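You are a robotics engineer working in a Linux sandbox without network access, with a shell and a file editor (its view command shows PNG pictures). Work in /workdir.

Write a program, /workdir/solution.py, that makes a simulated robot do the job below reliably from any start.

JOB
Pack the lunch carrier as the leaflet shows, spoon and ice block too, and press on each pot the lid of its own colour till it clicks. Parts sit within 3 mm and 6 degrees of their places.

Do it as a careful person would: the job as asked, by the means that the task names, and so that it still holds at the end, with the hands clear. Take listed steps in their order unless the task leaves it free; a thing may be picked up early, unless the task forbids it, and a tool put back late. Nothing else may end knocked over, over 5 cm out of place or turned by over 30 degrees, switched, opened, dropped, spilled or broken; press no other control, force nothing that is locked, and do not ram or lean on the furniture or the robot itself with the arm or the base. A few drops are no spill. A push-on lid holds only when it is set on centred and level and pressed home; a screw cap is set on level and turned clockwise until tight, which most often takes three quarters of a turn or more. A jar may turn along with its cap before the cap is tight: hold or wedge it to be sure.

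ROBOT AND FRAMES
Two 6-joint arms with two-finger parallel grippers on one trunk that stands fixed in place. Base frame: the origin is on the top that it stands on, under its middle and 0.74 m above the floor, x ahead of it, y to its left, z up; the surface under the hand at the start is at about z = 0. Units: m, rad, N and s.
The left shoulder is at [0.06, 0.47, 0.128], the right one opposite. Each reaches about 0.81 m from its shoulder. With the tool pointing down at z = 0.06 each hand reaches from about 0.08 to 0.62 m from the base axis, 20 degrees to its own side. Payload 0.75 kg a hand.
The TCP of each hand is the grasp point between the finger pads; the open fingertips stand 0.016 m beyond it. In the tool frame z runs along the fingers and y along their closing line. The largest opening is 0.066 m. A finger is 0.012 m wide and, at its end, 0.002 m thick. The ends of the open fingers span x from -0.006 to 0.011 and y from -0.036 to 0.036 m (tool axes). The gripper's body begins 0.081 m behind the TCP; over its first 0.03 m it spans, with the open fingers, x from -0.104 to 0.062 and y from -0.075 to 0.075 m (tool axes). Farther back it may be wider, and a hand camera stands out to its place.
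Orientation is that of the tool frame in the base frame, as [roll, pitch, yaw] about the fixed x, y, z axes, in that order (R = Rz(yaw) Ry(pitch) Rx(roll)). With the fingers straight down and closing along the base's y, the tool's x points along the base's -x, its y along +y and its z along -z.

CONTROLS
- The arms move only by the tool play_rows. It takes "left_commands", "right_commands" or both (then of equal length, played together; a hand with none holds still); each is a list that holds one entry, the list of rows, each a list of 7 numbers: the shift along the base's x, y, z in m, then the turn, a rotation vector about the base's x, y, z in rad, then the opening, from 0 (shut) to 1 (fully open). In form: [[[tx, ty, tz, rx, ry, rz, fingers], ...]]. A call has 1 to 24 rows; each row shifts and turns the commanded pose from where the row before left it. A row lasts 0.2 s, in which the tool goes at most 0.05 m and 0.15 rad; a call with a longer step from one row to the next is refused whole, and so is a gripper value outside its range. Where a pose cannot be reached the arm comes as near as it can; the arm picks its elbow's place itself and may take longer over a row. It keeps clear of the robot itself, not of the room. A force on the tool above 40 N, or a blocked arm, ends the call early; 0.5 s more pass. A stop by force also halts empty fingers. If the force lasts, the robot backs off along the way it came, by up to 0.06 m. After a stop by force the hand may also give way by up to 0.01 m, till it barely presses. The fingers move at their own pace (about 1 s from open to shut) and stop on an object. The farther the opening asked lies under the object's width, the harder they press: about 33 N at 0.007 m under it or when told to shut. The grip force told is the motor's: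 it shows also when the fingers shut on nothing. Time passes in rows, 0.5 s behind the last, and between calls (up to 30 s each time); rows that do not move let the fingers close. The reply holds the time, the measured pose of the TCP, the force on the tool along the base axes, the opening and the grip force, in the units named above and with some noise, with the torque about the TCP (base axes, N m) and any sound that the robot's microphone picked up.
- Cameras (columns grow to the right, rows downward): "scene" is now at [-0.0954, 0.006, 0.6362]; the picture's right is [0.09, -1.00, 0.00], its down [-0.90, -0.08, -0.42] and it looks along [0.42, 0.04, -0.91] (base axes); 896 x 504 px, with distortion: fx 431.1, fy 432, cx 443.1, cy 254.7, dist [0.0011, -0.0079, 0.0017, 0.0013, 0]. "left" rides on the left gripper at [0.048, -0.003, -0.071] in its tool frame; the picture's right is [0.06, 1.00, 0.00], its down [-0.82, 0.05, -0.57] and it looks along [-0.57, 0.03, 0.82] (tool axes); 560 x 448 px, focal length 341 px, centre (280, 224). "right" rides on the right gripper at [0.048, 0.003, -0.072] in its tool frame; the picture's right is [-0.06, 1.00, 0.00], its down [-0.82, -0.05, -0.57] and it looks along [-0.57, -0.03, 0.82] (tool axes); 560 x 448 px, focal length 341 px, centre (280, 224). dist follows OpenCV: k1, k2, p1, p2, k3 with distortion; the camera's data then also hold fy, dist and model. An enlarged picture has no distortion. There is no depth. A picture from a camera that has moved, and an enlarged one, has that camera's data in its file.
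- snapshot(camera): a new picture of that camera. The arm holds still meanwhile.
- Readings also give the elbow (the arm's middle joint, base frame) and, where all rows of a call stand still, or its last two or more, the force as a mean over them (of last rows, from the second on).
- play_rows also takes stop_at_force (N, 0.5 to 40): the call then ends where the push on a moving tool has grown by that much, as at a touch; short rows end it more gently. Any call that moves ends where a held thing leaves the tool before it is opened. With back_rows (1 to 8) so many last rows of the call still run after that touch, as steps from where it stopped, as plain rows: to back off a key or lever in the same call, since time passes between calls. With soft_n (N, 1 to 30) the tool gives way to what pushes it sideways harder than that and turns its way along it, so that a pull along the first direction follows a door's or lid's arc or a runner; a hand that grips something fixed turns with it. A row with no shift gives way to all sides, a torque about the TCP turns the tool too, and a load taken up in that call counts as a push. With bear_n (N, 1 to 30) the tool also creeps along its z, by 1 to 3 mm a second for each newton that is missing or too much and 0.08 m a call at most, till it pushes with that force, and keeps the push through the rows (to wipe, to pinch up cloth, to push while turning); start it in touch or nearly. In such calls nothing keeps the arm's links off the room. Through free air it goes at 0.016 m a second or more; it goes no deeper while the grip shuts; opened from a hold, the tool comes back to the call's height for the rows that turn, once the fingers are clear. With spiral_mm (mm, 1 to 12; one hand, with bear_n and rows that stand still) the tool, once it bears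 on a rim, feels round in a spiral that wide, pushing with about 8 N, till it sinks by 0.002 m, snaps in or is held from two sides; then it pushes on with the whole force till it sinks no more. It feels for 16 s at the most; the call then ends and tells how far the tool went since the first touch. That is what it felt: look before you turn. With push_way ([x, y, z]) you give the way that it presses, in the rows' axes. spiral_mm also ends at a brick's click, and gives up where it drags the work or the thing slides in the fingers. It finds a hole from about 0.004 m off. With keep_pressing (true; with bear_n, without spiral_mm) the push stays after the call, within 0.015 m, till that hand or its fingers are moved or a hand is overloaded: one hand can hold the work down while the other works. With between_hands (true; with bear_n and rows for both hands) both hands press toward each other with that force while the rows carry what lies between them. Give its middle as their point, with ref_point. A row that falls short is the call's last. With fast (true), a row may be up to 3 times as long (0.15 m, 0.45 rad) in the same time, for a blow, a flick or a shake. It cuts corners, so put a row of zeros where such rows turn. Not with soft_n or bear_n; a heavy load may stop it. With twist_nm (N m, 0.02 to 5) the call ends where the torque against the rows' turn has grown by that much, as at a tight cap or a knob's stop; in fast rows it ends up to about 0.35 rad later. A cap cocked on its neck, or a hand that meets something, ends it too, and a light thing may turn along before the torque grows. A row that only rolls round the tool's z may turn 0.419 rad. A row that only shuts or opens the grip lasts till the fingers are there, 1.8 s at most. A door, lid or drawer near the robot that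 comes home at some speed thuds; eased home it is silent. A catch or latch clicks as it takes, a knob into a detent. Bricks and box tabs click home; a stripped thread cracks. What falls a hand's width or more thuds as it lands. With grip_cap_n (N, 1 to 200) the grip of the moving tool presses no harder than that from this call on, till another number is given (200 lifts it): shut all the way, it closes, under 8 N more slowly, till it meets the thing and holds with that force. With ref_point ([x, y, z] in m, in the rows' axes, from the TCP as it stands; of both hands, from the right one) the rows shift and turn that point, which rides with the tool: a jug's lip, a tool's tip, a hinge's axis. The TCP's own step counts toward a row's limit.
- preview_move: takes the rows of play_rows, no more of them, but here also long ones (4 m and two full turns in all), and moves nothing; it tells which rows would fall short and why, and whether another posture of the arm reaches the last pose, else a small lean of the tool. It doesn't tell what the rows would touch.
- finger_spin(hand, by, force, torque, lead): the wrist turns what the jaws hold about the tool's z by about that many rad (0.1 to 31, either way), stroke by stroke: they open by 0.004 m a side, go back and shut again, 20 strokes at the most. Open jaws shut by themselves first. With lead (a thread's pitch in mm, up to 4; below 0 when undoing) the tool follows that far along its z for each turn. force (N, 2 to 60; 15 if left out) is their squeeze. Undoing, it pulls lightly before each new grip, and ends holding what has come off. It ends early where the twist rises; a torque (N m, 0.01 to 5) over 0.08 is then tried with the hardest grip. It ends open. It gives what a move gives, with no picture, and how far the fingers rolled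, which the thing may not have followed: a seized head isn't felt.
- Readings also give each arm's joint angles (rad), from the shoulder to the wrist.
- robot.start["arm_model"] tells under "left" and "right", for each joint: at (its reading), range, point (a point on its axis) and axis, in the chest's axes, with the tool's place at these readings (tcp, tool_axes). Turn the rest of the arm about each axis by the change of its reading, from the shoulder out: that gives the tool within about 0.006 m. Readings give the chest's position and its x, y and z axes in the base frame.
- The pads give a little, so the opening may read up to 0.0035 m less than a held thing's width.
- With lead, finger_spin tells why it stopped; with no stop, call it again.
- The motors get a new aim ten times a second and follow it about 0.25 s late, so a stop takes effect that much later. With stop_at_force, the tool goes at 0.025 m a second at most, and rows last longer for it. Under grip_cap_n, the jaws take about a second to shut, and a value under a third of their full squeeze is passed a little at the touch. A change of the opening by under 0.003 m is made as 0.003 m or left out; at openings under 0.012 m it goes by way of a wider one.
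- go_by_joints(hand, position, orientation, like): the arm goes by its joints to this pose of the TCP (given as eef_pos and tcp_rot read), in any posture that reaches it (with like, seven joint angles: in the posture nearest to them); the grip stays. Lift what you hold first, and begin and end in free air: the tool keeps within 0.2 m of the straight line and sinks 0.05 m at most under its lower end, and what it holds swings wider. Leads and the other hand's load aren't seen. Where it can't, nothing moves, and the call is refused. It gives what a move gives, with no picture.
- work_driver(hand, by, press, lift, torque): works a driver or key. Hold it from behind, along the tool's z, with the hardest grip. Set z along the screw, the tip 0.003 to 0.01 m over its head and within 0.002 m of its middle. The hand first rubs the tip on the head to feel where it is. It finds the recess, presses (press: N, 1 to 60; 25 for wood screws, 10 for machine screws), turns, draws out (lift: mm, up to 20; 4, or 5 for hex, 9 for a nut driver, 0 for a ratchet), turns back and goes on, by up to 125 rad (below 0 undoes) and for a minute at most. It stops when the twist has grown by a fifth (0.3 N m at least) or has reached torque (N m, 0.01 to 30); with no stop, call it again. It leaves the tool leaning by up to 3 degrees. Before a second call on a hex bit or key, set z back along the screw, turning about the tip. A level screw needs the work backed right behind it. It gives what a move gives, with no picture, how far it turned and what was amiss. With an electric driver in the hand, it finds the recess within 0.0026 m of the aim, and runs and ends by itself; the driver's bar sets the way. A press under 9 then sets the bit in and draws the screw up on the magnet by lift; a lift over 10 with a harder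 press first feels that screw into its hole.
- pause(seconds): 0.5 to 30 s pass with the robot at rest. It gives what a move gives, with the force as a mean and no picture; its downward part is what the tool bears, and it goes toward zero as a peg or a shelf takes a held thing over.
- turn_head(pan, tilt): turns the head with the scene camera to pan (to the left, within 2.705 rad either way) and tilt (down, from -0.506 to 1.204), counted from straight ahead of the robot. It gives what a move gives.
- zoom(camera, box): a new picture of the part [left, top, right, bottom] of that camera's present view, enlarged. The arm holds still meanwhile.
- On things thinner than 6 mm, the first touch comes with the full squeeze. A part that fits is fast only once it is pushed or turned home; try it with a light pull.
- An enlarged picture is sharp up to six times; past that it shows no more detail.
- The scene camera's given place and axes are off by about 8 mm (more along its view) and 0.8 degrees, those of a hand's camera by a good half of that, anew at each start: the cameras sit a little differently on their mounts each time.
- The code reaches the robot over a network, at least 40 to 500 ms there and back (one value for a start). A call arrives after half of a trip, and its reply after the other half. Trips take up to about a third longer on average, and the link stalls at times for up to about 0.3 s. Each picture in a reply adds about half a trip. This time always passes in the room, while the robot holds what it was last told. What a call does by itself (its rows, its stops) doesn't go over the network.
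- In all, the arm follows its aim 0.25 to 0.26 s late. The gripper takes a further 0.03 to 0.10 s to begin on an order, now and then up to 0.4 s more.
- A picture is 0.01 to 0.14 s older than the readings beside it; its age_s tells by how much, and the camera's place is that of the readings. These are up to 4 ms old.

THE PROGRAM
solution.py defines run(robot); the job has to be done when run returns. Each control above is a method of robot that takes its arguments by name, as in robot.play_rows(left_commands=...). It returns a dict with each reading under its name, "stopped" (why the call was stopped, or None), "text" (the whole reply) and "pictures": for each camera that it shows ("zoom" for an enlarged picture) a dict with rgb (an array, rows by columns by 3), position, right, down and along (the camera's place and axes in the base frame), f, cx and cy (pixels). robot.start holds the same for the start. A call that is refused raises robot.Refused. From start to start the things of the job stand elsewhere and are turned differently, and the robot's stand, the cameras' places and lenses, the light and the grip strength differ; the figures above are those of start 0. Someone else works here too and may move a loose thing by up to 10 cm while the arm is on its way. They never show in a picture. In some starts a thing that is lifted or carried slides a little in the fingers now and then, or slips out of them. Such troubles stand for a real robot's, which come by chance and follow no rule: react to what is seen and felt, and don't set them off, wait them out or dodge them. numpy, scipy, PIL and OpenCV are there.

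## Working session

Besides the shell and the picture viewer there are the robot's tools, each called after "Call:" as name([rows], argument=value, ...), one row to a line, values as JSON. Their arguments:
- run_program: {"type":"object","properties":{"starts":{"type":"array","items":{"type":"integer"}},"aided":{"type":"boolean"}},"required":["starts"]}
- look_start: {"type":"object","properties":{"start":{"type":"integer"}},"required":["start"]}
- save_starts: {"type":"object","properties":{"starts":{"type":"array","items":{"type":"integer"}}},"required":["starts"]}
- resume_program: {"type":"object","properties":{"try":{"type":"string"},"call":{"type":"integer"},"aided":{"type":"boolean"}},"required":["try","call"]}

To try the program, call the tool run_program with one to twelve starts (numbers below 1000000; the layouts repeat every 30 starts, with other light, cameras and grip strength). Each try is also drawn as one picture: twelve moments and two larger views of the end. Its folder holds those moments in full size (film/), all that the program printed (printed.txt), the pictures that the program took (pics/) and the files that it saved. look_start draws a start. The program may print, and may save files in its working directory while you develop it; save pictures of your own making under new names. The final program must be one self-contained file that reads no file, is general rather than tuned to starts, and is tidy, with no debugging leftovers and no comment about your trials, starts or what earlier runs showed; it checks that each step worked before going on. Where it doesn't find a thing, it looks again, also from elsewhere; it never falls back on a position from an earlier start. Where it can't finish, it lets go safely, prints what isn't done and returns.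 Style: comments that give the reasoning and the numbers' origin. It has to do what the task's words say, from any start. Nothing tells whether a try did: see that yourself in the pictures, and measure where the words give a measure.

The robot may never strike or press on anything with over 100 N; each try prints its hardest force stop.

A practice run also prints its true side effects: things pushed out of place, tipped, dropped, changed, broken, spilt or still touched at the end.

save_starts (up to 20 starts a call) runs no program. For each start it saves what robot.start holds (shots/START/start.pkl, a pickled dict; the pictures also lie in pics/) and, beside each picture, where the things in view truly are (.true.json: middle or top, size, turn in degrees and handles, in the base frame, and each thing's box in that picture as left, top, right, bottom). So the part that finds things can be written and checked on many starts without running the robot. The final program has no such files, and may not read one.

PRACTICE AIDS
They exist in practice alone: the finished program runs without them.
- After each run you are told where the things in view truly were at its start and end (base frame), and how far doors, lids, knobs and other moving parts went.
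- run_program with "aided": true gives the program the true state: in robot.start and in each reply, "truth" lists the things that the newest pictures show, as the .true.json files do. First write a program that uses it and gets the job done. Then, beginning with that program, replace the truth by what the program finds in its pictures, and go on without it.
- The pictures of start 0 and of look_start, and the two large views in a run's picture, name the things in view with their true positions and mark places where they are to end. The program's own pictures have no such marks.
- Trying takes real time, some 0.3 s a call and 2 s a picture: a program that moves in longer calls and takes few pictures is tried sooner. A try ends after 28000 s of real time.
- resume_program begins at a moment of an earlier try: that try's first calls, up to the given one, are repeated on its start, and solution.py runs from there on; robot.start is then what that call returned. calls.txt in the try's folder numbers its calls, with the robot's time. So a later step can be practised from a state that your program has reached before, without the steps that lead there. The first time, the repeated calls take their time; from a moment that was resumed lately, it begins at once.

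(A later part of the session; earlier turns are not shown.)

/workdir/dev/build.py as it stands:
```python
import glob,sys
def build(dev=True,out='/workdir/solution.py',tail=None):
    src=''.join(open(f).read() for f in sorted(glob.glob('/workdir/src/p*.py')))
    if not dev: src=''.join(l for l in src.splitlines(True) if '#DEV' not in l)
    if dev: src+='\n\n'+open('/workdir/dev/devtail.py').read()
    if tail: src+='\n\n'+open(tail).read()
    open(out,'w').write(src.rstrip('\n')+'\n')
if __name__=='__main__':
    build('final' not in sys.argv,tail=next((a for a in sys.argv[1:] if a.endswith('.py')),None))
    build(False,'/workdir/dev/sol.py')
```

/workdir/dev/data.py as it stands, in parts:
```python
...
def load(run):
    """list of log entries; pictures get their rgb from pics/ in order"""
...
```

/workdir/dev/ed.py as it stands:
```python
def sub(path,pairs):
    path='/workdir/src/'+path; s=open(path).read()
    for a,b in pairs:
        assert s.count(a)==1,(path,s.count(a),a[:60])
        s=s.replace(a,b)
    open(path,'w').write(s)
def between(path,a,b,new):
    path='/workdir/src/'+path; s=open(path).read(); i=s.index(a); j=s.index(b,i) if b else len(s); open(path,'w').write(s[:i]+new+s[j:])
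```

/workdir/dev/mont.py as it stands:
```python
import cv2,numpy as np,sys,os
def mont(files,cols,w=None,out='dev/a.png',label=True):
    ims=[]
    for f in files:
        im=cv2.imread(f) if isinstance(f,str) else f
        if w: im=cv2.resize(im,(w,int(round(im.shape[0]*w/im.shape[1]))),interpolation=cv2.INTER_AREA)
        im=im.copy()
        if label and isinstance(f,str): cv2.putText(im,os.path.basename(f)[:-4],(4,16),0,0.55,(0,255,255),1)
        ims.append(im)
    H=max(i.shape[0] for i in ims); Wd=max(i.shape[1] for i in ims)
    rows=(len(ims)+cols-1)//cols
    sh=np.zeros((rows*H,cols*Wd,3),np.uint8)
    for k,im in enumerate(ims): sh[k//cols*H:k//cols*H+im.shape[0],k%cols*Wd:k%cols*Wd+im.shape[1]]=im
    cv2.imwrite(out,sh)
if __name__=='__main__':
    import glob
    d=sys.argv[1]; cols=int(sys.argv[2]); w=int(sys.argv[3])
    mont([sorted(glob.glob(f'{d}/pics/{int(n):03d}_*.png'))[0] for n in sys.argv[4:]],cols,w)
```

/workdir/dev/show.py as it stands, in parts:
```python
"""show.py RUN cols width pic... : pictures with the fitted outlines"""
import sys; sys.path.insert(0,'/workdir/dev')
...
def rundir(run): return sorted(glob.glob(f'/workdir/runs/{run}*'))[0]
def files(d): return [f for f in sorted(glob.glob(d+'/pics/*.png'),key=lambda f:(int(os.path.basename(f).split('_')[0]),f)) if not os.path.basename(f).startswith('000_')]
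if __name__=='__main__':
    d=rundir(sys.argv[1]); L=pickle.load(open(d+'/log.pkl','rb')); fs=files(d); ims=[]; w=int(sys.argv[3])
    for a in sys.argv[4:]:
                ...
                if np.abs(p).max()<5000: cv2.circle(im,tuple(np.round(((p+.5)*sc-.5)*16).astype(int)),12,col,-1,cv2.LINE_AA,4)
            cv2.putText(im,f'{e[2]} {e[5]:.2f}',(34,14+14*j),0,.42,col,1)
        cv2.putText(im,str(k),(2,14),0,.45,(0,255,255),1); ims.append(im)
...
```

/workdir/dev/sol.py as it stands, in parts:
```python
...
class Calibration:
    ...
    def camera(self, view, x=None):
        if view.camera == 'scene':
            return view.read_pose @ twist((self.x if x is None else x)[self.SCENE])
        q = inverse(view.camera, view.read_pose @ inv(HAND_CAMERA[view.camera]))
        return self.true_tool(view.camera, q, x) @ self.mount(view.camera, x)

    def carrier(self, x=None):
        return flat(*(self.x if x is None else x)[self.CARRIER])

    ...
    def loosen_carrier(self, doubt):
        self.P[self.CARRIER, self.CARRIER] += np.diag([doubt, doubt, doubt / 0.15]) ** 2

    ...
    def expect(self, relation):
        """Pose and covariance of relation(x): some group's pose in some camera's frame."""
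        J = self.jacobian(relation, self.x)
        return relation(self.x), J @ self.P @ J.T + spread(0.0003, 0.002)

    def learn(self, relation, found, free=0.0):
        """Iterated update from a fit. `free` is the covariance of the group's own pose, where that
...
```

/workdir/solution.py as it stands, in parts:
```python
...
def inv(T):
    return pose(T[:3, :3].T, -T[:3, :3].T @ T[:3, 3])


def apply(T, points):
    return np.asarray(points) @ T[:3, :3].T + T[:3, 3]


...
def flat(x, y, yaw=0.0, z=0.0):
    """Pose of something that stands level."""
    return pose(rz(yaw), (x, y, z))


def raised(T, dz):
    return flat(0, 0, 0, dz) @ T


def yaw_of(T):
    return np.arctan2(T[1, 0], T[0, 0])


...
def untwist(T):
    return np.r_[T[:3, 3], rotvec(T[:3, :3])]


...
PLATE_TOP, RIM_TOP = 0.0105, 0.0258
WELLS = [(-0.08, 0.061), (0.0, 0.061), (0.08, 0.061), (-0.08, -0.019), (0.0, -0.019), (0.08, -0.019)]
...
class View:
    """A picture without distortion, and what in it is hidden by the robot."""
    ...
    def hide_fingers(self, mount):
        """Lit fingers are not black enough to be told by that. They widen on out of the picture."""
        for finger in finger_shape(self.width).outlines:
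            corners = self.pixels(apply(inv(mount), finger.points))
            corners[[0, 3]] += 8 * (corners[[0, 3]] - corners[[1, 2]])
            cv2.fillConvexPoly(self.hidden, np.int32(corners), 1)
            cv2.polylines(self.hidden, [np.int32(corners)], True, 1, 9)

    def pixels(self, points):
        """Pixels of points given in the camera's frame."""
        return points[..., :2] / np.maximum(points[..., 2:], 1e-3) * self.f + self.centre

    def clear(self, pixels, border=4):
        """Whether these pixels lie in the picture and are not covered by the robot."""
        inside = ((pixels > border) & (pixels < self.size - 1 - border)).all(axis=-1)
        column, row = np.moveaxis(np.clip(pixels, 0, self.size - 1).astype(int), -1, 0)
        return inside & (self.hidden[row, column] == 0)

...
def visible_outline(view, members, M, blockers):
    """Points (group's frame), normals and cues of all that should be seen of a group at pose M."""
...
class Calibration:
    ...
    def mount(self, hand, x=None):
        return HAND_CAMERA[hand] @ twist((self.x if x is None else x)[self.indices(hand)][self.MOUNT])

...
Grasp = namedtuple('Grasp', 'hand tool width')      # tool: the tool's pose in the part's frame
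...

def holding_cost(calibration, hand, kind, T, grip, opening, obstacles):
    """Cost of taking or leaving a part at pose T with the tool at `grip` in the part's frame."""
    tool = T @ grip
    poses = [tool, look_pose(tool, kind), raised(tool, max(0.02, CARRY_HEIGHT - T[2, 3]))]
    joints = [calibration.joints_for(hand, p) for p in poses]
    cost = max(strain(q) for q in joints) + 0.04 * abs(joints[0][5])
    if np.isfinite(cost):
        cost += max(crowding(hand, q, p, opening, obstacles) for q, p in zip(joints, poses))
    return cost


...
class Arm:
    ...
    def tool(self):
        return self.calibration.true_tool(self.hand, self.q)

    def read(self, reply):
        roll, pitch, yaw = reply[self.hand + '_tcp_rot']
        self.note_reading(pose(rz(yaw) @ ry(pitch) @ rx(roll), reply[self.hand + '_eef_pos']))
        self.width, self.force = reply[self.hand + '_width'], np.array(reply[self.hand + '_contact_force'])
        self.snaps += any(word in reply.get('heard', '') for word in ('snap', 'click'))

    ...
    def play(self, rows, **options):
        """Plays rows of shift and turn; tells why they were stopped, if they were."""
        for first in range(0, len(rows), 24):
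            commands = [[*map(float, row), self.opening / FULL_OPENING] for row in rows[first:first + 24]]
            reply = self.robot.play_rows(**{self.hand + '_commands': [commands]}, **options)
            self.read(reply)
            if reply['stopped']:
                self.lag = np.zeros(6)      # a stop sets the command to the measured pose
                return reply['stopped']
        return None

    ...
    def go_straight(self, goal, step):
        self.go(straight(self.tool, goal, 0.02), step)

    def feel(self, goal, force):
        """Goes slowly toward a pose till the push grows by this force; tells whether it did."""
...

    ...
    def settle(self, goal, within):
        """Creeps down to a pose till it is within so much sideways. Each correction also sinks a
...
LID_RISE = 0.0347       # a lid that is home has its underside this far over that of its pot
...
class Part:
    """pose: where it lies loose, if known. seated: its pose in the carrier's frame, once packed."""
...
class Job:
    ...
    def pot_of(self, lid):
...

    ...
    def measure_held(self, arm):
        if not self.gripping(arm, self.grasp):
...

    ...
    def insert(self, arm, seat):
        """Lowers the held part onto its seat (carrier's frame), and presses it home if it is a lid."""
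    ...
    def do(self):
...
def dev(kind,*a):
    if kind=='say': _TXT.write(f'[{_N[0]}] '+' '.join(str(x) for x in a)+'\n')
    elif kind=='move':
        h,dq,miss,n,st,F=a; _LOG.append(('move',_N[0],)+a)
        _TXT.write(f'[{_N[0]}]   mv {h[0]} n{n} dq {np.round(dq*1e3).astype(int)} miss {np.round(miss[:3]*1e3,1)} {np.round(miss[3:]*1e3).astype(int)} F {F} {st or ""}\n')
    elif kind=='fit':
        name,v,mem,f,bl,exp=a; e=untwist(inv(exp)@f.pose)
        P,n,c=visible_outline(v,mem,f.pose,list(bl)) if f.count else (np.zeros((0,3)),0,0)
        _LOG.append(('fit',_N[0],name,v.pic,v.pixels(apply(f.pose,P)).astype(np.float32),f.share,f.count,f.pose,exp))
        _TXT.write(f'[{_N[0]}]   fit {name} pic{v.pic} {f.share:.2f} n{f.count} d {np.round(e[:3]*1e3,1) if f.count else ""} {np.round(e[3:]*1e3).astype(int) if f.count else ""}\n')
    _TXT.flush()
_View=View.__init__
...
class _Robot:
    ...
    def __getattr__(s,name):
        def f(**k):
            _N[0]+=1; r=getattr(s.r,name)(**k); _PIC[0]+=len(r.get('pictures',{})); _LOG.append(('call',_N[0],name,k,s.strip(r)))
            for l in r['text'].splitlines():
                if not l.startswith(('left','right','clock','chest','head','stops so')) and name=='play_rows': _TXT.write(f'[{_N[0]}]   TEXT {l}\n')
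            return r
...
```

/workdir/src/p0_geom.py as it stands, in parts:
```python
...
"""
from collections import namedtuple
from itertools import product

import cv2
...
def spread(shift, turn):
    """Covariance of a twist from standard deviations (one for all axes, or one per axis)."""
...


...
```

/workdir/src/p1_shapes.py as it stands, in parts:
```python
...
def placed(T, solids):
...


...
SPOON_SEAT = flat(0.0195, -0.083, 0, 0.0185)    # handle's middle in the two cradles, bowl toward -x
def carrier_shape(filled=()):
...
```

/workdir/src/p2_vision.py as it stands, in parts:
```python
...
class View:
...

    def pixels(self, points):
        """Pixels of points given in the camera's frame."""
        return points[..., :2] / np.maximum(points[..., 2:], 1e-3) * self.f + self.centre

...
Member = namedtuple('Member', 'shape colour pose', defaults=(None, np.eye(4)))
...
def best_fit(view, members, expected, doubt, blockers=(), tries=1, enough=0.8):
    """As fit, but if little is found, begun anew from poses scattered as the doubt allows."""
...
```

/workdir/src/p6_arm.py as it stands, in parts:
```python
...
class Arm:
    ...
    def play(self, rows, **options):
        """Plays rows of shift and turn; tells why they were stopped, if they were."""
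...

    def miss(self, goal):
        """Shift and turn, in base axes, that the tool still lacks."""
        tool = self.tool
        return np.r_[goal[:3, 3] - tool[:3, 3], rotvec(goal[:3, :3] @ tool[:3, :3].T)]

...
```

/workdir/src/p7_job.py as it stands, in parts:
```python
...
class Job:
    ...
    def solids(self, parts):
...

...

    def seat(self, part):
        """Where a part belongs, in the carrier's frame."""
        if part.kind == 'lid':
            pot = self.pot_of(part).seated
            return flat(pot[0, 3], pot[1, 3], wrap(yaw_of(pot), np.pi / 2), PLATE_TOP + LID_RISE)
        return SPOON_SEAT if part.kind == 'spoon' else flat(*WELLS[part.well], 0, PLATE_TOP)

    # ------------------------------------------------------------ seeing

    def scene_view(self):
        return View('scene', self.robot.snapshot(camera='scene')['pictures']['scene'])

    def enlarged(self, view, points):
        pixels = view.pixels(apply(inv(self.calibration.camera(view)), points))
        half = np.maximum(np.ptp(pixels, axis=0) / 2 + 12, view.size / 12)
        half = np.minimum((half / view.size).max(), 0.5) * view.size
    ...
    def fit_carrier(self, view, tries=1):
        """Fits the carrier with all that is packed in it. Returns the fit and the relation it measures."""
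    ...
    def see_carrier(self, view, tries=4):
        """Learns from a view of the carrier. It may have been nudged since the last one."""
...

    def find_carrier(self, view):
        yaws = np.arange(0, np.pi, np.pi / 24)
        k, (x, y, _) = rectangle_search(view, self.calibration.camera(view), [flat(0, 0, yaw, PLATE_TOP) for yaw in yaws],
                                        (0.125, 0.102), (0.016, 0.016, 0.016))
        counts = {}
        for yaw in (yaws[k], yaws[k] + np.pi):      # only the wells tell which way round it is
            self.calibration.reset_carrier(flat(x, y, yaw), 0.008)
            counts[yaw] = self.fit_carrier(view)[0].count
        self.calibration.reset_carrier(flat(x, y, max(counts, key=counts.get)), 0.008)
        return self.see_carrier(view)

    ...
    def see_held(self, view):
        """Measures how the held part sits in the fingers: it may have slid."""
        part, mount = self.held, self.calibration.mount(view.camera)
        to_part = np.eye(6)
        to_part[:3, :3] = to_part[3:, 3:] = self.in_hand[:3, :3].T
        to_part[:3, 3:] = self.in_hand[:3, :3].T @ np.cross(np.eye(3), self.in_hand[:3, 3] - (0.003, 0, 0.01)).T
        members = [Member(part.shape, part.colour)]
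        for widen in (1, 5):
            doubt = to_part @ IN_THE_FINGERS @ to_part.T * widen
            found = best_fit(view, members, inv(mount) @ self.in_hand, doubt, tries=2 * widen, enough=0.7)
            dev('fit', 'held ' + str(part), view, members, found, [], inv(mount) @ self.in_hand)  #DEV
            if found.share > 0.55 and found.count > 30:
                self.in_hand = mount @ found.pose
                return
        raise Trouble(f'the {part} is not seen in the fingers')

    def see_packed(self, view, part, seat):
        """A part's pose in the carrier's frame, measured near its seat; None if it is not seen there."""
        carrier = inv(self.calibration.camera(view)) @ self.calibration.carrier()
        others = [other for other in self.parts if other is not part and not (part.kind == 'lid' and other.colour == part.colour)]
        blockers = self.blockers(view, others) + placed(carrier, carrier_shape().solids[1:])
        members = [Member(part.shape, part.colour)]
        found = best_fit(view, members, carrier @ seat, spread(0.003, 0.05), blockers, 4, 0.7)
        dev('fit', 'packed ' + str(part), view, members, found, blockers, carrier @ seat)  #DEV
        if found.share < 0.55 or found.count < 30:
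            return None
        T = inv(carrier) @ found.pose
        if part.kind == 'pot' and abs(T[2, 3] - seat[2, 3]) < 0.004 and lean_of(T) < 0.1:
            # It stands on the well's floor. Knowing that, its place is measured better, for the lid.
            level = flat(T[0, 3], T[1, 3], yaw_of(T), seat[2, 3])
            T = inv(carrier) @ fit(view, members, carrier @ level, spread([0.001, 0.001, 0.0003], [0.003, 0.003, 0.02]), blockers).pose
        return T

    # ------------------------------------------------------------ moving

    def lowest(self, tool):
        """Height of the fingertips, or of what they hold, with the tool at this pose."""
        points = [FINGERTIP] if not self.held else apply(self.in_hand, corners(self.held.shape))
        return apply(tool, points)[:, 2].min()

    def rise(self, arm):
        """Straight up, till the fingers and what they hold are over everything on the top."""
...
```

View /workdir/dev/a.png

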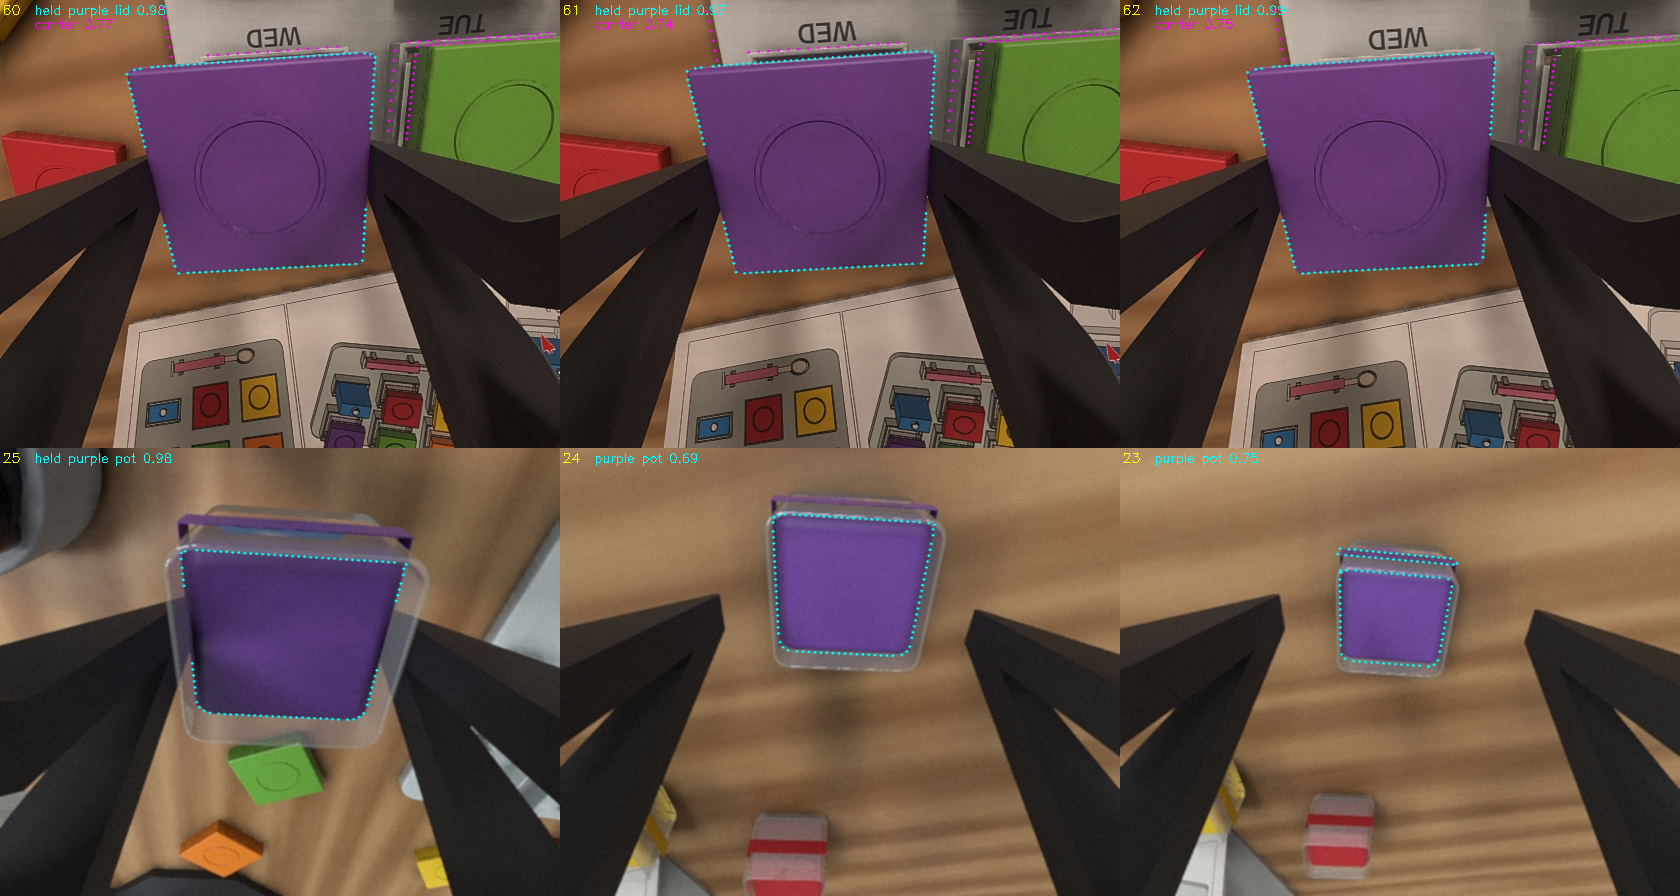

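```bash
cd /workdir; cat > dev/devtail.py <<'EOF'
import pickle as _pk, time as _tm, traceback as _tb, copy as _cp
_LOG=[]; _N=[0]; _TXT=open('dev.txt','w'); _PIC=[0]; _JOB=[None]; _TRUTH={}
np.set_printoptions(suppress=True,linewidth=200)
def _state():
    j=_JOB[0]
    if j is None or not hasattr(j,'parts'): return None
    s={k:v for k,v in j.__dict__.items() if k not in ('robot','arms','calibration','parts','held','grasp')}
    s['grasp']=tuple(j.grasp) if j.grasp else None; s['held']=j.parts.index(j.held) if j.held else None
    s['parts']=[{k:v for k,v in p.__dict__.items() if k!='shape'} for p in j.parts]; s['x'],s['P']=j.calibration.x,j.calibration.P
    s['arms']={h:{k:v for k,v in a.__dict__.items() if k not in ('robot','calibration')} for h,a in j.arms.items()}
    return _cp.deepcopy(s)
def dev(kind,*a):
    if kind=='say': _TXT.write(f'[{_N[0]}] '+' '.join(str(x) for x in a)+'\n')
    elif kind=='mark': _LOG.append(('mark',_N[0],a[0],_state()))
    elif kind=='move':
        h,dq,miss,n,st,F=a; _LOG.append(('move',_N[0],)+a)
        _TXT.write(f'[{_N[0]}]   mv {h[0]} n{n} dq {np.round(dq*1e3).astype(int)} miss {np.round(miss[:3]*1e3,1)} {np.round(miss[3:]*1e3).astype(int)} F {F} {"STOP" if st else ""}\n')
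    elif kind=='fit':
        name,v,mem,f,bl,exp=a; e=untwist(inv(exp)@f.pose)
        P,n,c=visible_outline(v,mem,f.pose,list(bl)) if f.count else (np.zeros((0,3)),0,0)
        _LOG.append(('fit',_N[0],name,v.pic,v.pixels(apply(f.pose,P)).astype(np.float32),f.share,f.count,f.pose,exp))
        _TXT.write(f'[{_N[0]}]   fit {name} pic{v.pic} {f.share:.2f} n{f.count} d {np.round(e[:3]*1e3,1) if f.count else ""} {np.round(e[3:]*1e3).astype(int) if f.count else ""}\n')
    _TXT.flush()
_View=View.__init__
def _vi(self,*a,**k):
    _View(self,*a,**k); self.pic=_PIC[0]
    _LOG.append(('view',_N[0],self.pic,self.camera,{x:y for x,y in a[1].items() if x!='rgb'},self.width,_state()))
View.__init__=_vi
_Job=Job.__init__
def _ji(self,*a): _Job(self,*a); _JOB[0]=self
Job.__init__=_ji
def restore(j,s):
    s=_cp.deepcopy(s); j.calibration.x,j.calibration.P=s.pop('x'),s.pop('P'); j.parts=[]
    for d in s.pop('parts'):
        p=Part(d['kind'],d['colour'],d['well']); p.__dict__.update(d); j.parts.append(p)
    h=s.pop('held'); j.held=None if h is None else j.parts[h]; g=s.pop('grasp'); j.grasp=Grasp(*g) if g else None
    for h,d in s.pop('arms').items(): j.arms[h].__dict__.update(d)
    j.__dict__.update(s); return j
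class _Robot:
    def __init__(s,r): s.r=r; s.start=r.start; s.Refused=r.Refused; _LOG.append(('start',0,s.strip(r.start)))
    def strip(s,r):
        r=dict(r); r['pictures']={k:{a:b for a,b in v.items() if a!='rgb'} for k,v in r.get('pictures',{}).items()}
        T=r.get('truth') or []
        for t in (T['things'] if isinstance(T,dict) else T):
            now=np.r_[np.array(t['centre'])*1e3,t.get('yaw',0),t.get('tilt',0)]; old=_TRUTH.get(t['name'])
            if old is not None and np.abs(now-old).max()>.9: _TXT.write(f'[{_N[0]}]   TRUE {t["name"]} {np.round(now).astype(int)}\n')
            _TRUTH[t['name']]=now
        r.pop('truth',None) if not T else None
        return r
    def __getattr__(s,name):
        def f(**k):
            _N[0]+=1; r=getattr(s.r,name)(**k); _PIC[0]+=len(r.get('pictures',{})); _LOG.append(('call',_N[0],name,k,s.strip(r)))
            for l in r['text'].splitlines():
                if not l.startswith(('left','right','clock','chest','head','stops so','truth')) and name=='play_rows': _TXT.write(f'[{_N[0]}]   TEXT {l[:260].replace("; the commanded pose now lies on the row","#").split("#")[0]}\n')
            return r
        return f
_run=run
def run(robot):
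    t=_tm.time(); c=_tm.process_time()
    try: _run(_Robot(robot))
    except Exception:
        _TXT.write(_tb.format_exc()); print(_tb.format_exc()[-600:])
    finally:
        _pk.dump(_LOG,open('log.pkl','wb')); _TXT.close(); print('real',round(_tm.time()-t),'cpu',round(_tm.process_time()-c),'pics',_PIC[0])
EOF
cat > dev/replay.py <<'EOF'
"""replay.py RUN : run the present solution.py against a run's recorded replies (same calls needed); rewrites its log"""
import sys; sys.path.insert(0,'/workdir/dev')
import pickle,os,cv2,shutil
from show import rundir,files
d=rundir(sys.argv[1]); L=pickle.load(open(d+'/log.pkl','rb')); fs=iter(files(d)); calls=iter([e for e in L if e[0]=='call'])
class R:
    class Refused(Exception): pass
    start=L[0][2]
    def __getattr__(s,n):
        def f(**k):
            e=next(calls); assert e[2]==n,(e[1],e[2],n); r=dict(e[4]); r['pictures']={a:dict(b,rgb=cv2.imread(next(fs))[...,::-1].copy()) for a,b in r['pictures'].items()}; return r
        return f
os.makedirs('/tmp/rp',exist_ok=True); os.chdir('/tmp/rp'); sys.path.insert(0,'/workdir')
import solution; solution.run(R()); shutil.copy(d+'/log.pkl',d+'/log0.pkl'); shutil.copy('log.pkl',d+'/log.pkl')
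EOF
python dev/build.py; for r in 010_start4 010_start1; do python dev/replay.py $r | tail -2; diff <(grep "fit " /tmp/rp/dev.txt) <(grep "fit " runs/$r/dev.txt) | wc -l; done
cat > dev/off.py <<'EOF'
"""offline access to logged views with the job's state"""
import sys,os; sys.path.insert(0,'/workdir/dev')
import build; os.makedirs('/tmp/off',exist_ok=True); build.build(True,'/tmp/off/sold.py'); os.chdir('/tmp/off'); sys.path.insert(0,'/tmp/off')
import sold; from sold import *
import pickle,cv2
from show import rundir,files
from mont import mont
class Run:
    def __init__(s,name):
        s.name=name; s.d=rundir(name); s.L=pickle.load(open(s.d+'/log.pkl','rb')); s.fs=files(s.d)
        s.views={e[2]:e for e in s.L if e[0]=='view'}; s.fits={}
        for e in s.L:
            if e[0]=='fit': s.fits.setdefault(e[3],[]).append(e)
        s.calls={e[1]:e for e in s.L if e[0]=='call'}
    def truth(s,k):
        T=s.calls[s.views[k][1]][4].get('truth') or []
        return {t['name']:t for t in (T['things'] if isinstance(T,dict) else T)}
    def at(s,k):
        _,n,pic,cam,meta,width,state=s.views[k]
        class R: start=s.L[0][2]
        j=restore(Job(R()),state); sold._PIC[0]=k
        v=View(cam,dict(meta,rgb=cv2.imread(s.fs[k-1])[...,::-1].copy()),width)
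        if cam!='scene': v.hide_fingers(j.calibration.mount(cam))
        sold._LOG.clear(); return j,v
def lastfits(): return [e for e in sold._LOG if e[0]=='fit']
def draw(v,w=420,text=''):
    im=np.uint8(np.clip(v.rgb,0,255))[...,::-1].copy(); sc=w/im.shape[1]; im=cv2.resize(im,None,fx=sc,fy=sc,interpolation=cv2.INTER_AREA); last={e[2]:e for e in lastfits()}
    for j,e in enumerate(last.values()):
        col=[(255,255,0),(255,0,255),(0,255,0)][j%3]
        for p in e[4][::2]:
            if np.abs(p).max()<5000: cv2.circle(im,tuple(np.round(((p+.5)*sc-.5)*16).astype(int)),12,col,-1,cv2.LINE_AA,4)
        if j<4: cv2.putText(im,f'{e[2]} {e[5]:.2f}',(34,14+14*j),0,.42,col,1)
    cv2.putText(im,str(v.pic),(2,14),0,.45,(0,255,255),1); cv2.putText(im,text,(2,im.shape[0]-6),0,.45,(0,255,255),1); return im
def show(ims,cols=4): mont(ims,cols,out='/workdir/dev/a.png')
EOF
```

```text
Not done: yellow lid, red lid
real 22 cpu 22 pics 124
0
Not done: yellow lid, red lid
real 43 cpu 42 pics 132
0
```

```bash
cd /workdir; python - <<'EOF'
import sys; sys.path.insert(0,'dev')
from ed import *
between('p7_job.py','    def fit_carrier(','    def see_carrier(','''    def fit_carrier(self, view, tries=1):
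        """Fits the carrier's own edges; what is packed has too much play to tell where it is.
        Returns the fit and the relation that it measures."""
        def relation(x):
            return inv(self.calibration.camera(view, x)) @ self.calibration.carrier(x)
        members = [Member(carrier_shape([part.well for part in self.parts if part.seated is not None]))]
        blockers = self.blockers(view, self.parts)
        found = best_fit(view, members, *self.calibration.expect(relation), blockers, tries, 0.7)
        dev('fit', 'carrier', view, members, found, blockers, relation(self.calibration.x))  #DEV
        return found, relation

''')
EOF
cat dev/ed.py; cat > /tmp/t1.py <<'EOF'
import sys; sys.path.insert(0,'/workdir/dev')
from off import *
for name in ('010_start4','010_start1'):
    r=Run(name); out=[]
    for k,fs in r.fits.items():
        c=[e for e in fs if e[2]=='carrier']
        if not c or k<4: continue
        j,v=r.at(k)
        if any(e[2].startswith('held') for e in fs): j.see_held(v)
        j.calibration.loosen_carrier(.0003); f,rel=j.fit_carrier(v,4); d=untwist(inv(rel(j.calibration.x))@f.pose)
        out.append(f'{k}{v.camera[0]} {c[0][5]:.2f}>{f.share:.2f} n{f.count} {np.hypot(*d[:2])*1e3:.1f}')
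    print(' | '.join(out))
EOF
python /tmp/t1.py
```

```text
def sub(path,pairs):
    path='/workdir/src/'+path; s=open(path).read()
    for a,b in pairs:
        assert s.count(a)==1,(path,s.count(a),a[:60])
        s=s.replace(a,b)
    open(path,'w').write(s)
def between(path,a,b,new):
    path='/workdir/src/'+path; s=open(path).read(); i=s.index(a); j=s.index(b,i) if b else len(s); open(path,'w').write(s[:i]+new+s[j:])
4l 0.97>0.97 n594 1.1 | 5l 0.94>0.94 n675 0.8 | 8l 0.98>0.98 n302 0.8 | 9l 0.93>0.93 n351 0.2 | 10l 0.91>0.91 n590 0.3 | 13l 1.00>1.00 n228 0.6 | 14l 0.98>0.98 n228 0.2 | 15l 0.96>0.96 n415 0.1 | 18l 0.93>0.93 n251 0.1 | 19l 0.97>0.98 n274 0.1 | 20l 0.91>0.91 n457 0.3 | 23l 0.87>0.77 n156 0.7 | 24l 0.87>0.83 n221 0.4 | 25l 0.86>0.81 n362 0.2 | 28l 0.88>0.97 n123 0.3 | 29l 0.90>0.88 n155 0.6 | 30l 0.86>0.80 n271 0.2 | 31r 0.83>0.84 n259 3.0 | 32r 0.79>0.84 n281 3.5 | 33r 0.89>0.87 n278 1.2 | 36r 0.91>0.77 n10 3.4 | 37r 0.64>0.78 n80 0.1 | 40r 0.86>0.80 n65 0.8 | 41r 0.84>0.84 n81 0.1 | 42r 0.84>0.80 n154 0.2 | 45r 0.90>0.86 n200 0.2 | 46r 0.88>0.81 n195 0.5 | 47r 0.88>0.80 n210 0.6 | 50r 0.65>0.79 n44 2.0 | 51r 0.61>0.68 n71 0.3 | 52r 0.57>0.66 n53 0.3 | 53r 0.60>0.90 n60 1.8 | 54r 0.54>0.98 n55 1.9 | 55s 0.70>0.65 n94 0.2 | 60r 0.64>0.84 n46 2.0 | 61r 0.68>0.65 n64 0.5 | 62r 0.52>0.77 n103 0.2 | 63s 0.65>0.63 n92 0.4 | 68s 0.60>0.66 n95 0.1 | 75r 0.56>0.92 n113 1.1 | 76r 0.41>0.68 n86 0.5 | 77s 0.62>0.66 n96 0.2 | 86r 0.44>0.83 n100 1.4 | 87s 0.62>0.64 n92 0.3 | 96r 0.52>0.90 n112 1.6 | 97s 0.61>0.66 n95 0.1 | 106r 0.80>0.78 n157 0.8 | 107r 0.83>0.86 n140 0.6 | 108r 0.72>0.87 n218 0.7 | 111l 0.62>0.68 n48 2.3 | 112l 0.54>0.71 n57 0.5 | 113s 0.63>0.66 n95 0.5 | 122l 0.58>0.59 n51 1.1 | 123l 0.57>0.76 n72 0.5 | 124l 0.67>0.84 n87 0.4
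4r 0.94>0.94 n602 2.4 | 5r 0.99>0.99 n611 0.8 | 8r 0.95>0.95 n296 0.5 | 9r 0.91>0.91 n316 0.3 | 10r 0.91>0.91 n497 0.4 | 11l 0.84>0.85 n370 21.2 | 12l 0.86>0.85 n391 1.6 | 13l 0.81>0.82 n396 3.3 | 20r 0.99>0.99 n191 0.1 | 21r 0.96>0.97 n225 0.4 | 22r 0.90>0.92 n325 0.3 | 29r 0.96>0.97 n88 0.5 | 30r 0.97>0.97 n105 0.1 | 31r 0.89>0.86 n151 0.2 | 34l 0.63>0.84 n54 1.0 | 35l 0.72>0.69 n183 0.9 | 36l 0.50>0.55 n196 0.6 | 43s 0.69>0.67 n116 2.5 | 46r 0.92>0.87 n103 1.3 | 47r 0.95>0.95 n138 0.7 | 48r 0.90>0.91 n204 0.3 | 51r 0.86>0.95 n177 1.0 | 52r 0.68>0.75 n235 1.1 | 55r 0.77>0.67 n64 0.8 | 56r 0.70>0.58 n71 0.5 | 57r 0.72>0.75 n130 0.4 | 60r 0.77>0.97 n85 0.4 | 61r 0.74>0.79 n73 0.9 | 62r 0.75>0.95 n55 1.7 | 63r 0.72>0.71 n41 0.9 | 64r 0.71>0.70 n39 0.3 | 65s 0.67>0.61 n85 1.0 | 70r 0.73>0.91 n89 2.1 | 71r 0.74>0.65 n51 0.2 | 72r 0.72>0.84 n95 2.0 | 75r 0.50>0.96 n86 0.7 | 76r 0.72>0.71 n57 0.5 | 77r 0.41>0.70 n96 0.9 | 78s 0.64>0.68 n90 0.2 | 83s 0.60>0.64 n91 0.1 | 88s 0.58>0.63 n90 0.2 | 95r 0.55>0.88 n95 0.4 | 96s 0.59>0.64 n91 0.1 | 105r 0.46>0.85 n92 0.4 | 106s 0.60>0.64 n92 0.2 | 115r 0.47>0.86 n95 0.4 | 116s 0.60>0.63 n90 0.2 | 125r 0.82>0.74 n111 0.4 | 126r 0.83>0.72 n83 0.4 | 127r 0.75>0.85 n186 0.7 | 130r 0.75>0.89 n116 0.7 | 131r 0.84>0.87 n90 0.2 | 132r 0.74>0.82 n165 0.2
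```

```bash
cd /workdir; cat > dev/resume.py <<'EOF'
"""resume.py RUN CALL [exp.py] : solution.py that restores the job's state logged at CALL (a mark, else a view) and goes on"""
import sys; sys.path.insert(0,'/workdir/dev')
import pickle,base64,build
from show import rundir
L=pickle.load(open(rundir(sys.argv[1])+'/log.pkl','rb')); n=int(sys.argv[2])
st=[e[-1] for e in L if e[0]=='mark' and e[1]==n] or [e[-1] for e in L if e[0]=='view' and e[1]==n]
start=next((e[2] for e in L if e[0]=='start0'),L[0][2])
blob=base64.b64encode(pickle.dumps((start,st[-1]))).decode()
t=f'''
import base64 as _b64
def _run(robot):
    robot.start,s=_pk.loads(_b64.b64decode("{blob}")); _LOG.append(('start0',0,robot.start))
    job=restore(Job(robot),s); experiment(job)
def experiment(job): job.do()
'''+(open(sys.argv[3]).read() if len(sys.argv)>3 else '')
open('/tmp/tail.py','w').write(t); build.build(True,tail='/tmp/tail.py')
EOF
cat > dev/x2.py <<'EOF'
def experiment(job):
    arm=job.arms['right']; part=job.held; pot=job.pot_of(part)
    C=job.calibration.carrier(); now=inv(C)@arm.tool@job.in_hand
    seat=flat(*WELLS[part.well],np.round(yaw_of(now)/(np.pi/2))*np.pi/2,PLATE_TOP+LID_RISE)
    print('pot', (pot.seated[:2,3]-seat[:2,3])*1e3)
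    entry=PLATE_TOP+0.044-seat[2,3]
    def goal(h,dx=0,dy=0): return job.calibration.carrier()@flat(dx*1e-3,dy*1e-3,0,h)@seat@inv(job.in_hand)
    def where(): T=inv(job.calibration.carrier())@arm.tool@job.in_hand; return np.round((T[:3,3]-seat[:3,3])*1e3,1)
    def go(dx,dy):
        arm.go_straight(goal(entry+.018,dx,dy),.012); arm.settle(goal(entry+.004,dx,dy),.0007); h=where()
        st=arm.feel(goal(-.001,dx,dy),8); print('off',dx,dy,'hover',h,'down',where(),st,arm.force)
    for dx,dy in ((0,0),(1.5,0),(3,0),(-1.5,0),(-3,0),(0,1.5),(0,3),(0,-1.5),(0,-3)):
        go(dx,dy)
        if arm.snaps>s0(arm): return
    arm.go_straight(goal(entry+.03),.012); job.see_carrier(job.measure_held(arm))
    for dx,dy in ((3.5,0),(0,3.5),(-3.5,0),(0,-3.5),(3,3)):
        go(dx,dy)
        if where()[2]>5:
            r=job.robot.play_rows(right_commands=[[[0]*7]],bear_n=8,spiral_mm=5,push_way=[0,0,-1]); arm.read(r); arm.lag=np.zeros(6)
            print('  spiral',where(),arm.force,r['clock'],r['stopped'],[l for l in r['text'].splitlines() if not l.startswith(('left','right','clock','chest','head'))])
        if arm.snaps>s0(arm): break
        arm.go_straight(raised(arm.tool,.03),.012); job.see_carrier(job.measure_held(arm))
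_S=[]
def s0(arm):
    if not _S: _S.append(2)
    return _S[0]
EOF
python dev/resume.py 010_start1 267 dev/x2.py
```

```text
(no output)
```

Call:
resume_program(try="010_start1", call=267)

```text
start 1: the program ran to its end; ended at 684 s after 50 calls; force stops 0; side effects: lc lid plum is still touched; picture: runs/011_start1/film.png
truly, at the start (base frame, m): lunch carrier middle [0.352, -0.116, 0.014], turned -99.0 degrees; carrot pot middle [0.102, -0.049, 0.022], turned -108.0 degrees; pea pot middle [0.328, 0.194, 0.022], turned 123.0 degrees; plum pot middle [0.31, 0.278, 0.022], turned 163.0 degrees; mango pot middle [0.427, 0.104, 0.022], turned -102.0 degrees; beetroot pot middle [0.496, 0.193, 0.022], turned 73.0 degrees; ice block middle [0.131, 0.027, 0.032], turned -179.0 degrees; feeding spoon middle [0.427, -0.444, 0.006], turned 65.0 degrees; orange pot lid middle [0.091, -0.317, 0.007], turned -43.0 degrees; green pot lid middle [0.138, -0.202, 0.007], turned -156.0 degrees; purple pot lid middle [0.21, -0.478, 0.007], turned -108.0 degrees; yellow pot lid middle [0.313, -0.329, 0.007], turned 27.0 degrees; red pot lid middle [0.415, -0.321, 0.007], turned -109.0 degrees; leaflet middle [0.599, -0.118, 0.133], turned -87.0 degrees
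truly, at the end (base frame, m): lunch carrier middle [0.353, -0.115, 0.014], turned -99.0 degrees; carrot pot middle [0.424, -0.046, 0.032], turned 81.0 degrees; pea pot middle [0.412, -0.125, 0.032], turned 81.0 degrees; plum pot middle [0.4, -0.203, 0.032], turned -9.0 degrees; mango pot middle [0.345, -0.032, 0.032], turned 171.0 degrees; beetroot pot middle [0.333, -0.113, 0.032], turned -99.0 degrees; ice block middle [0.131, 0.027, 0.032], turned -179.0 degrees; feeding spoon middle [0.427, -0.444, 0.006], turned 65.0 degrees; orange pot lid middle [0.424, -0.046, 0.052], turned 81.0 degrees; green pot lid middle [0.412, -0.125, 0.052], turned 171.0 degrees; purple pot lid middle [0.4, -0.204, 0.052], turned -98.0 degrees; yellow pot lid middle [0.313, -0.329, 0.007], turned 27.0 degrees; red pot lid middle [0.415, -0.321, 0.007], turned -109.0 degrees; leaflet middle [0.599, -0.118, 0.133], turned -87.0 degrees
pot [ 1.3189102  -0.77784181]
off 0 0 hover [ 0.2  0.6 10.8] down [-0.6 -0.8  1.3] True [-0.7  0.2  3.5]
off 1.5 0 hover [ 2.1 -0.  15.9] down [ 0.1 -0.9  1.5] True [ 0.7  0.2 -1.2]
off 3 0 hover [ 2.8  0.7 13.6] down [-0.   0.3  7.9] True [0.9 0.2 2.2]
off -1.5 0 hover [-1.5 -0.6 10.7] down [-0.2 -1.1  4.9] True [-3.1 -3.8 -2.2]
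off -3 0 hover [-3.7  0.  16.7] down [-1.3  1.4  6.7] True [-1.1  0.1 -0.8]
off 0 1.5 hover [ 0.3  1.6 16.3] down [0.1 1.4 6.1] True [-0.5 -0.2  1.3]
off 0 3 hover [ 0.2  3.1 16.7] down [0.2 1.6 6. ] True [-1.6 -0.7 -0.5]
off 0 -1.5 hover [ 0.1 -1.1 11.3] down [-0.3 -0.   0.7] True [0.8 0.5 3.6]
off 0 -3 hover [-0.3 -2.6 16.3] down [ 0.2 -3.2  9.7] True [-0.1 -0.4  1.2]
off 3.5 0 hover [ 3.2 -0.5 13. ] down [ 0.7 -0.6  7.6] True [ 0.9 -0.4 -1.1]
  spiral [-0.2  0.8 -0. ] [-0.4  0.9  2.8] 683.8 stopped in row 1 (right hand): it sank and bears again, or is held from two sides; the commanded pose is now the measured one ['the right tool went since the first touch: [-0.0004, -0.0006, -0.0008]', 'heard: snap', 'stopped in row 1 (right hand): it sank and bears again, or is held from two sides; the commanded pose is now the measured one']
real 75 cpu 0 pics 1
```

```bash
cd /workdir; ls dev runs; grep -n "def fit_carrier" -A 12 src/p7_job.py | head -16; tail -12 runs/011_start1/dev.txt | cut -c1-200
```

```text
dev:
a.png
b.png
build.py
cal0.pkl
car0.py
car1.pkl
car1.py
col0.py
cr0.py
data.py
devtail.py
ed.py
explib.py
fing0.py
fr0.py
fr1.py
kin.py
kin0.py
kin1.py
lag.py
leaf0.py
mont.py
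off.py
parts0.py
pot0.py
replay.py
resume.py
s2.py
sheet.py
sheet0.png
sheet1.png
sheet2.png
sheet3.png
sheet4.png
show.py
sol.py
t1.py
t_find.py
t_plan.py
v0.py
viz.py
x1.py
x2.py

runs:
002_start1
004_start0
005_start0
005_start4
006_start4
007_start4
008_start4
009_start4
010_start1
010_start4
011_start1
77:    def fit_carrier(self, view, tries=1):
78-        """Fits the carrier's own edges; what is packed has too much play to tell where it is.
79-        Returns the fit and the relation that it measures."""
80-        def relation(x):
81-            return inv(self.calibration.camera(view, x)) @ self.calibration.carrier(x)
82-        members = [Member(carrier_shape([part.well for part in self.parts if part.seated is not None]))]
83-        blockers = self.blockers(view, self.parts)
84-        found = best_fit(view, members, *self.calibration.expect(relation), blockers, tries, 0.7)
85-        dev('fit', 'carrier', view, members, found, blockers, relation(self.calibration.x))  #DEV
86-        return found, relation
87-
88-    def see_carrier(self, view, tries=4):
89-        """Learns from a view of the carrier. It may have been nudged since the last one."""
[43]   mv r n4 dq [ -3 -18   5  -1 -14  -1] miss [ 2.7 -0.2  6. ] [ 15 -23  -3] F [-0.6  0.8 -2.9] 
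[44]   fit held purple lid pic1 0.86 n190 d [ 0.   0.1 -0.1] [76  2  0]
[44]   fit carrier pic1 0.85 n50 d [-1.  -0.3  0. ] [-1  2 -1]
[45]   mv r n1 dq [  1  -8  12  -8 -11  11] miss [-0.1 -1.9  0.1] [ -3 -10  -8] F [ 7.1  4.  -1.1] 
[46]   mv r n3 dq [ 0  2  0  3 -1 -8] miss [-0.3  0.5 -0.7] [2 2 8] F [3.3 2.  0.7] 
[47]   mv r n2 dq [-2 -1 -1 -2  1 -3] miss [ 0.7 -0.8  0.8] [-1 -2  2] F [0.5 0.2 2. ] 
[48]   mv r n1 dq [-1 -1  0  0 -1 -1] miss [ 0.4 -0.3  0.5] [ 1 -1  0] F [0.7 0.5 2.4] 
[49]   TEXT stopped in row 4 (right hand): the force on the tool changed by as much as was asked
[49]   mv r n3 dq [ -4  13  11  -2 -15   2] miss [ 0.3 -2.7 -8.6] [-8  6 -6] F [ 0.9 -0.4 -1.1] STOP
[50]   TEXT the right tool went since the first touch: [-0.0004, -0.0006, -0.0008]
[50]   TEXT heard: snap
[50]   TEXT stopped in row 1 (right hand): it sank and bears again, or is held from two sides; the commanded pose is now the measured one
```

```bash
cd /workdir; python - <<'EOF'
import sys; sys.path.insert(0,'dev')
from ed import *
sub('p0_geom.py',[("from collections import namedtuple\n","from collections import namedtuple\nfrom copy import copy\n")])
sub('p2_vision.py',[('''    def pixels(self, points):''','''    def without(self, solids):
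        """The same view with all lines of sight to these boxes (camera's frame) left out."""
        view = copy(self)
        view.hidden = self.hidden.copy()
        for solid in solids:
            points = apply(solid.pose, list(product((-1, 1), repeat=3)) * (solid.half + 0.0015))
            if points[:, 2].min() > 0.01:
                cv2.fillConvexPoly(view.hidden, cv2.convexHull(np.int32(self.pixels(points))), 1)
        return view

    def pixels(self, points):''')])
sub('p6_arm.py',[('''    def miss(self, goal):''','''    def lower(self, goal, force):
        """As feel, but the joints' friction can feign a touch: it goes on while it gets anywhere."""
        for _ in range(3):
            before = self.tool[2, 3]
            if not self.feel(goal, force):
                return False
            if before - self.tool[2, 3] < 0.0015:
                break
        return True

    def seek(self):
        """From a touch on a rim, feels round for the hole and sinks into it."""
        self.play([np.zeros(6)], bear_n=8, spiral_mm=5, push_way=[0, 0, -1])
        self.lag = np.zeros(6)

    def miss(self, goal):''')])
between('p7_job.py','    def seat(self, part):','    # ------------------------------------------------------------ seeing','''    def seat(self, part):
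        """Where a part belongs, in the carrier's frame. A pot has play, so a lid can centre it."""
        if part.kind == 'spoon':
            return SPOON_SEAT
        return flat(*WELLS[part.well], 0, PLATE_TOP + (LID_RISE if part.kind == 'lid' else 0))

    def apart(self, view, part):
        """The view without the other part of the same colour, whose edges would mislead."""
        twins = [other for other in self.parts if other.colour == part.colour and other is not part]
        return view.without(placed(inv(self.calibration.camera(view)), self.solids(twins)))

''')
between('p7_job.py','    def see_carrier(','    def find_carrier(','''    def see_carrier(self, view, tries=4):
        """Learns from a view of the carrier. It may have been nudged since the last one."""
        for nudge, enough in ((0.0003, 0.6), (0.004, 0.5)):
            self.calibration.loosen_carrier(nudge)
            found, relation = self.fit_carrier(view, tries)
            if found.share > enough and found.count > 30:
                self.calibration.learn(relation, found)
                return True
        return False

''')
sub('p7_job.py',[('''            found = best_fit(view, members, inv(mount) @ self.in_hand, doubt, tries=2 * widen, enough=0.7)''','''            found = best_fit(self.apart(view, part), members, inv(mount) @ self.in_hand, doubt, tries=2 * widen, enough=0.7)''')])
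between('p7_job.py','        found = best_fit(view, members, carrier @ seat, spread(0.003','    # ------------------------------------------------------------ moving','''        found = best_fit(self.apart(view, part), members, carrier @ seat, spread(0.002, 0.04), blockers, 4, 0.7)
        dev('fit', 'packed ' + str(part), view, members, found, blockers, carrier @ seat)  #DEV
        return inv(carrier) @ found.pose if found.share > 0.55 and found.count > 30 else None

''')
EOF
cat > /tmp/t2.py <<'EOF'
import sys; sys.path.insert(0,'/workdir/dev')
from off import *
for name in ('010_start4','010_start1'):
    r=Run(name); out=[]
    for k,fs in r.fits.items():
        h=[e for e in fs if e[2].startswith('held') and 'lid' in e[2]]; p=[e for e in fs if e[2].startswith('packed') and 'lid' in e[2]]
        if h:
            j,v=r.at(k)
            try: j.see_held(v)
            except Trouble: pass
            f=lastfits()[-1]; d=untwist(inv(h[-1][7])@f[7]); out.append(f'{k} {h[-1][5]:.2f}>{f[5]:.2f} n{f[6]} {np.linalg.norm(d[:3])*1e3:.1f} {np.linalg.norm(d[3:])*1e3:.0f}')
        if p:
            j,v=r.at(k); part=next(q for q in j.parts if p[0][2].endswith(str(q))); j.see_carrier(v); T=j.see_packed(v,part,j.seat(part)); f=lastfits()[-1]
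            print(k,part,f'{f[5]:.2f} n{f[6]}',None if T is None else np.round(untwist(inv(j.seat(part))@T)*1e3,1))
    print(' | '.join(out))
EOF
python /tmp/t2.py
```

```text
37 orange lid 1.00 n114 [ 1.1 -1.1 -0.2 -2.4 -1.8  4.9]
42 green lid 0.98 n122 [ 0.6 -1.1 -0.   3.8  8.9 -1.7]
47 purple lid 0.74 n95 [ 0.7 -1.1  0.2 -6.5  8.5 -1.9]
62 yellow lid 1.00 n89 [ 1.4 -0.8  0.6 -3.3 -5.3  1.6]
36 0.68>0.88 n131 0.0 2 | 40 0.76>0.96 n153 0.0 2 | 41 0.90>0.92 n123 0.0 2 | 45 0.74>0.79 n125 2.5 70 | 46 0.91>0.90 n134 0.9 26 | 50 0.77>0.97 n151 0.0 1 | 51 0.89>0.96 n139 0.2 6 | 52 0.77>0.95 n138 2.0 50 | 53 0.73>0.97 n148 2.9 76 | 54 0.63>0.95 n140 5.3 142 | 56 0.97>0.97 n207 0.0 0 | 60 0.75>0.98 n146 0.1 1 | 61 0.95>0.96 n136 0.1 2 | 75 0.78>0.98 n159 0.0 1 | 76 0.80>0.98 n152 0.9 24 | 82 1.00>1.00 n217 0.0 0 | 86 0.72>0.97 n155 0.3 8 | 92 0.99>0.99 n213 0.0 0 | 96 0.79>0.99 n155 0.0 1 | 102 0.98>0.98 n208 0.0 0
52 orange lid 0.99 n117 [ 0.7 -1.4  0.4 -3.6 -3.8  2.3]
57 green lid 0.99 n133 [ 1.3 -0.8  0.4  4.2 -5.   0. ]
72 purple lid 0.99 n131 [ 0.5 -1.   0.8  0.   2.8  4.1]
77 yellow lid 0.95 n109 [ 1.3 -1.   0.6 -1.7 -5.6  4.9]
51 0.96>0.97 n155 0.5 13 | 55 0.87>0.85 n139 0.2 7 | 56 0.82>0.93 n120 0.3 8 | 60 0.98>0.98 n176 0.2 4 | 61 0.97>0.98 n164 0.1 2 | 62 0.99>0.99 n222 0.0 0 | 63 0.96>0.96 n215 0.0 0 | 64 0.93>0.93 n210 0.0 0 | 66 0.85>0.85 n190 0.0 0 | 70 0.80>0.89 n149 0.5 14 | 71 0.92>0.88 n144 0.1 1 | 75 0.88>0.86 n138 0.2 4 | 76 0.77>0.90 n141 1.8 46 | 95 0.86>0.99 n166 0.4 13 | 101 0.99>0.99 n221 0.0 0 | 105 0.97>0.99 n163 0.0 1 | 111 1.00>1.00 n222 0.0 0 | 115 0.96>0.99 n162 0.0 1 | 121 1.00>1.00 n221 0.0 0
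```

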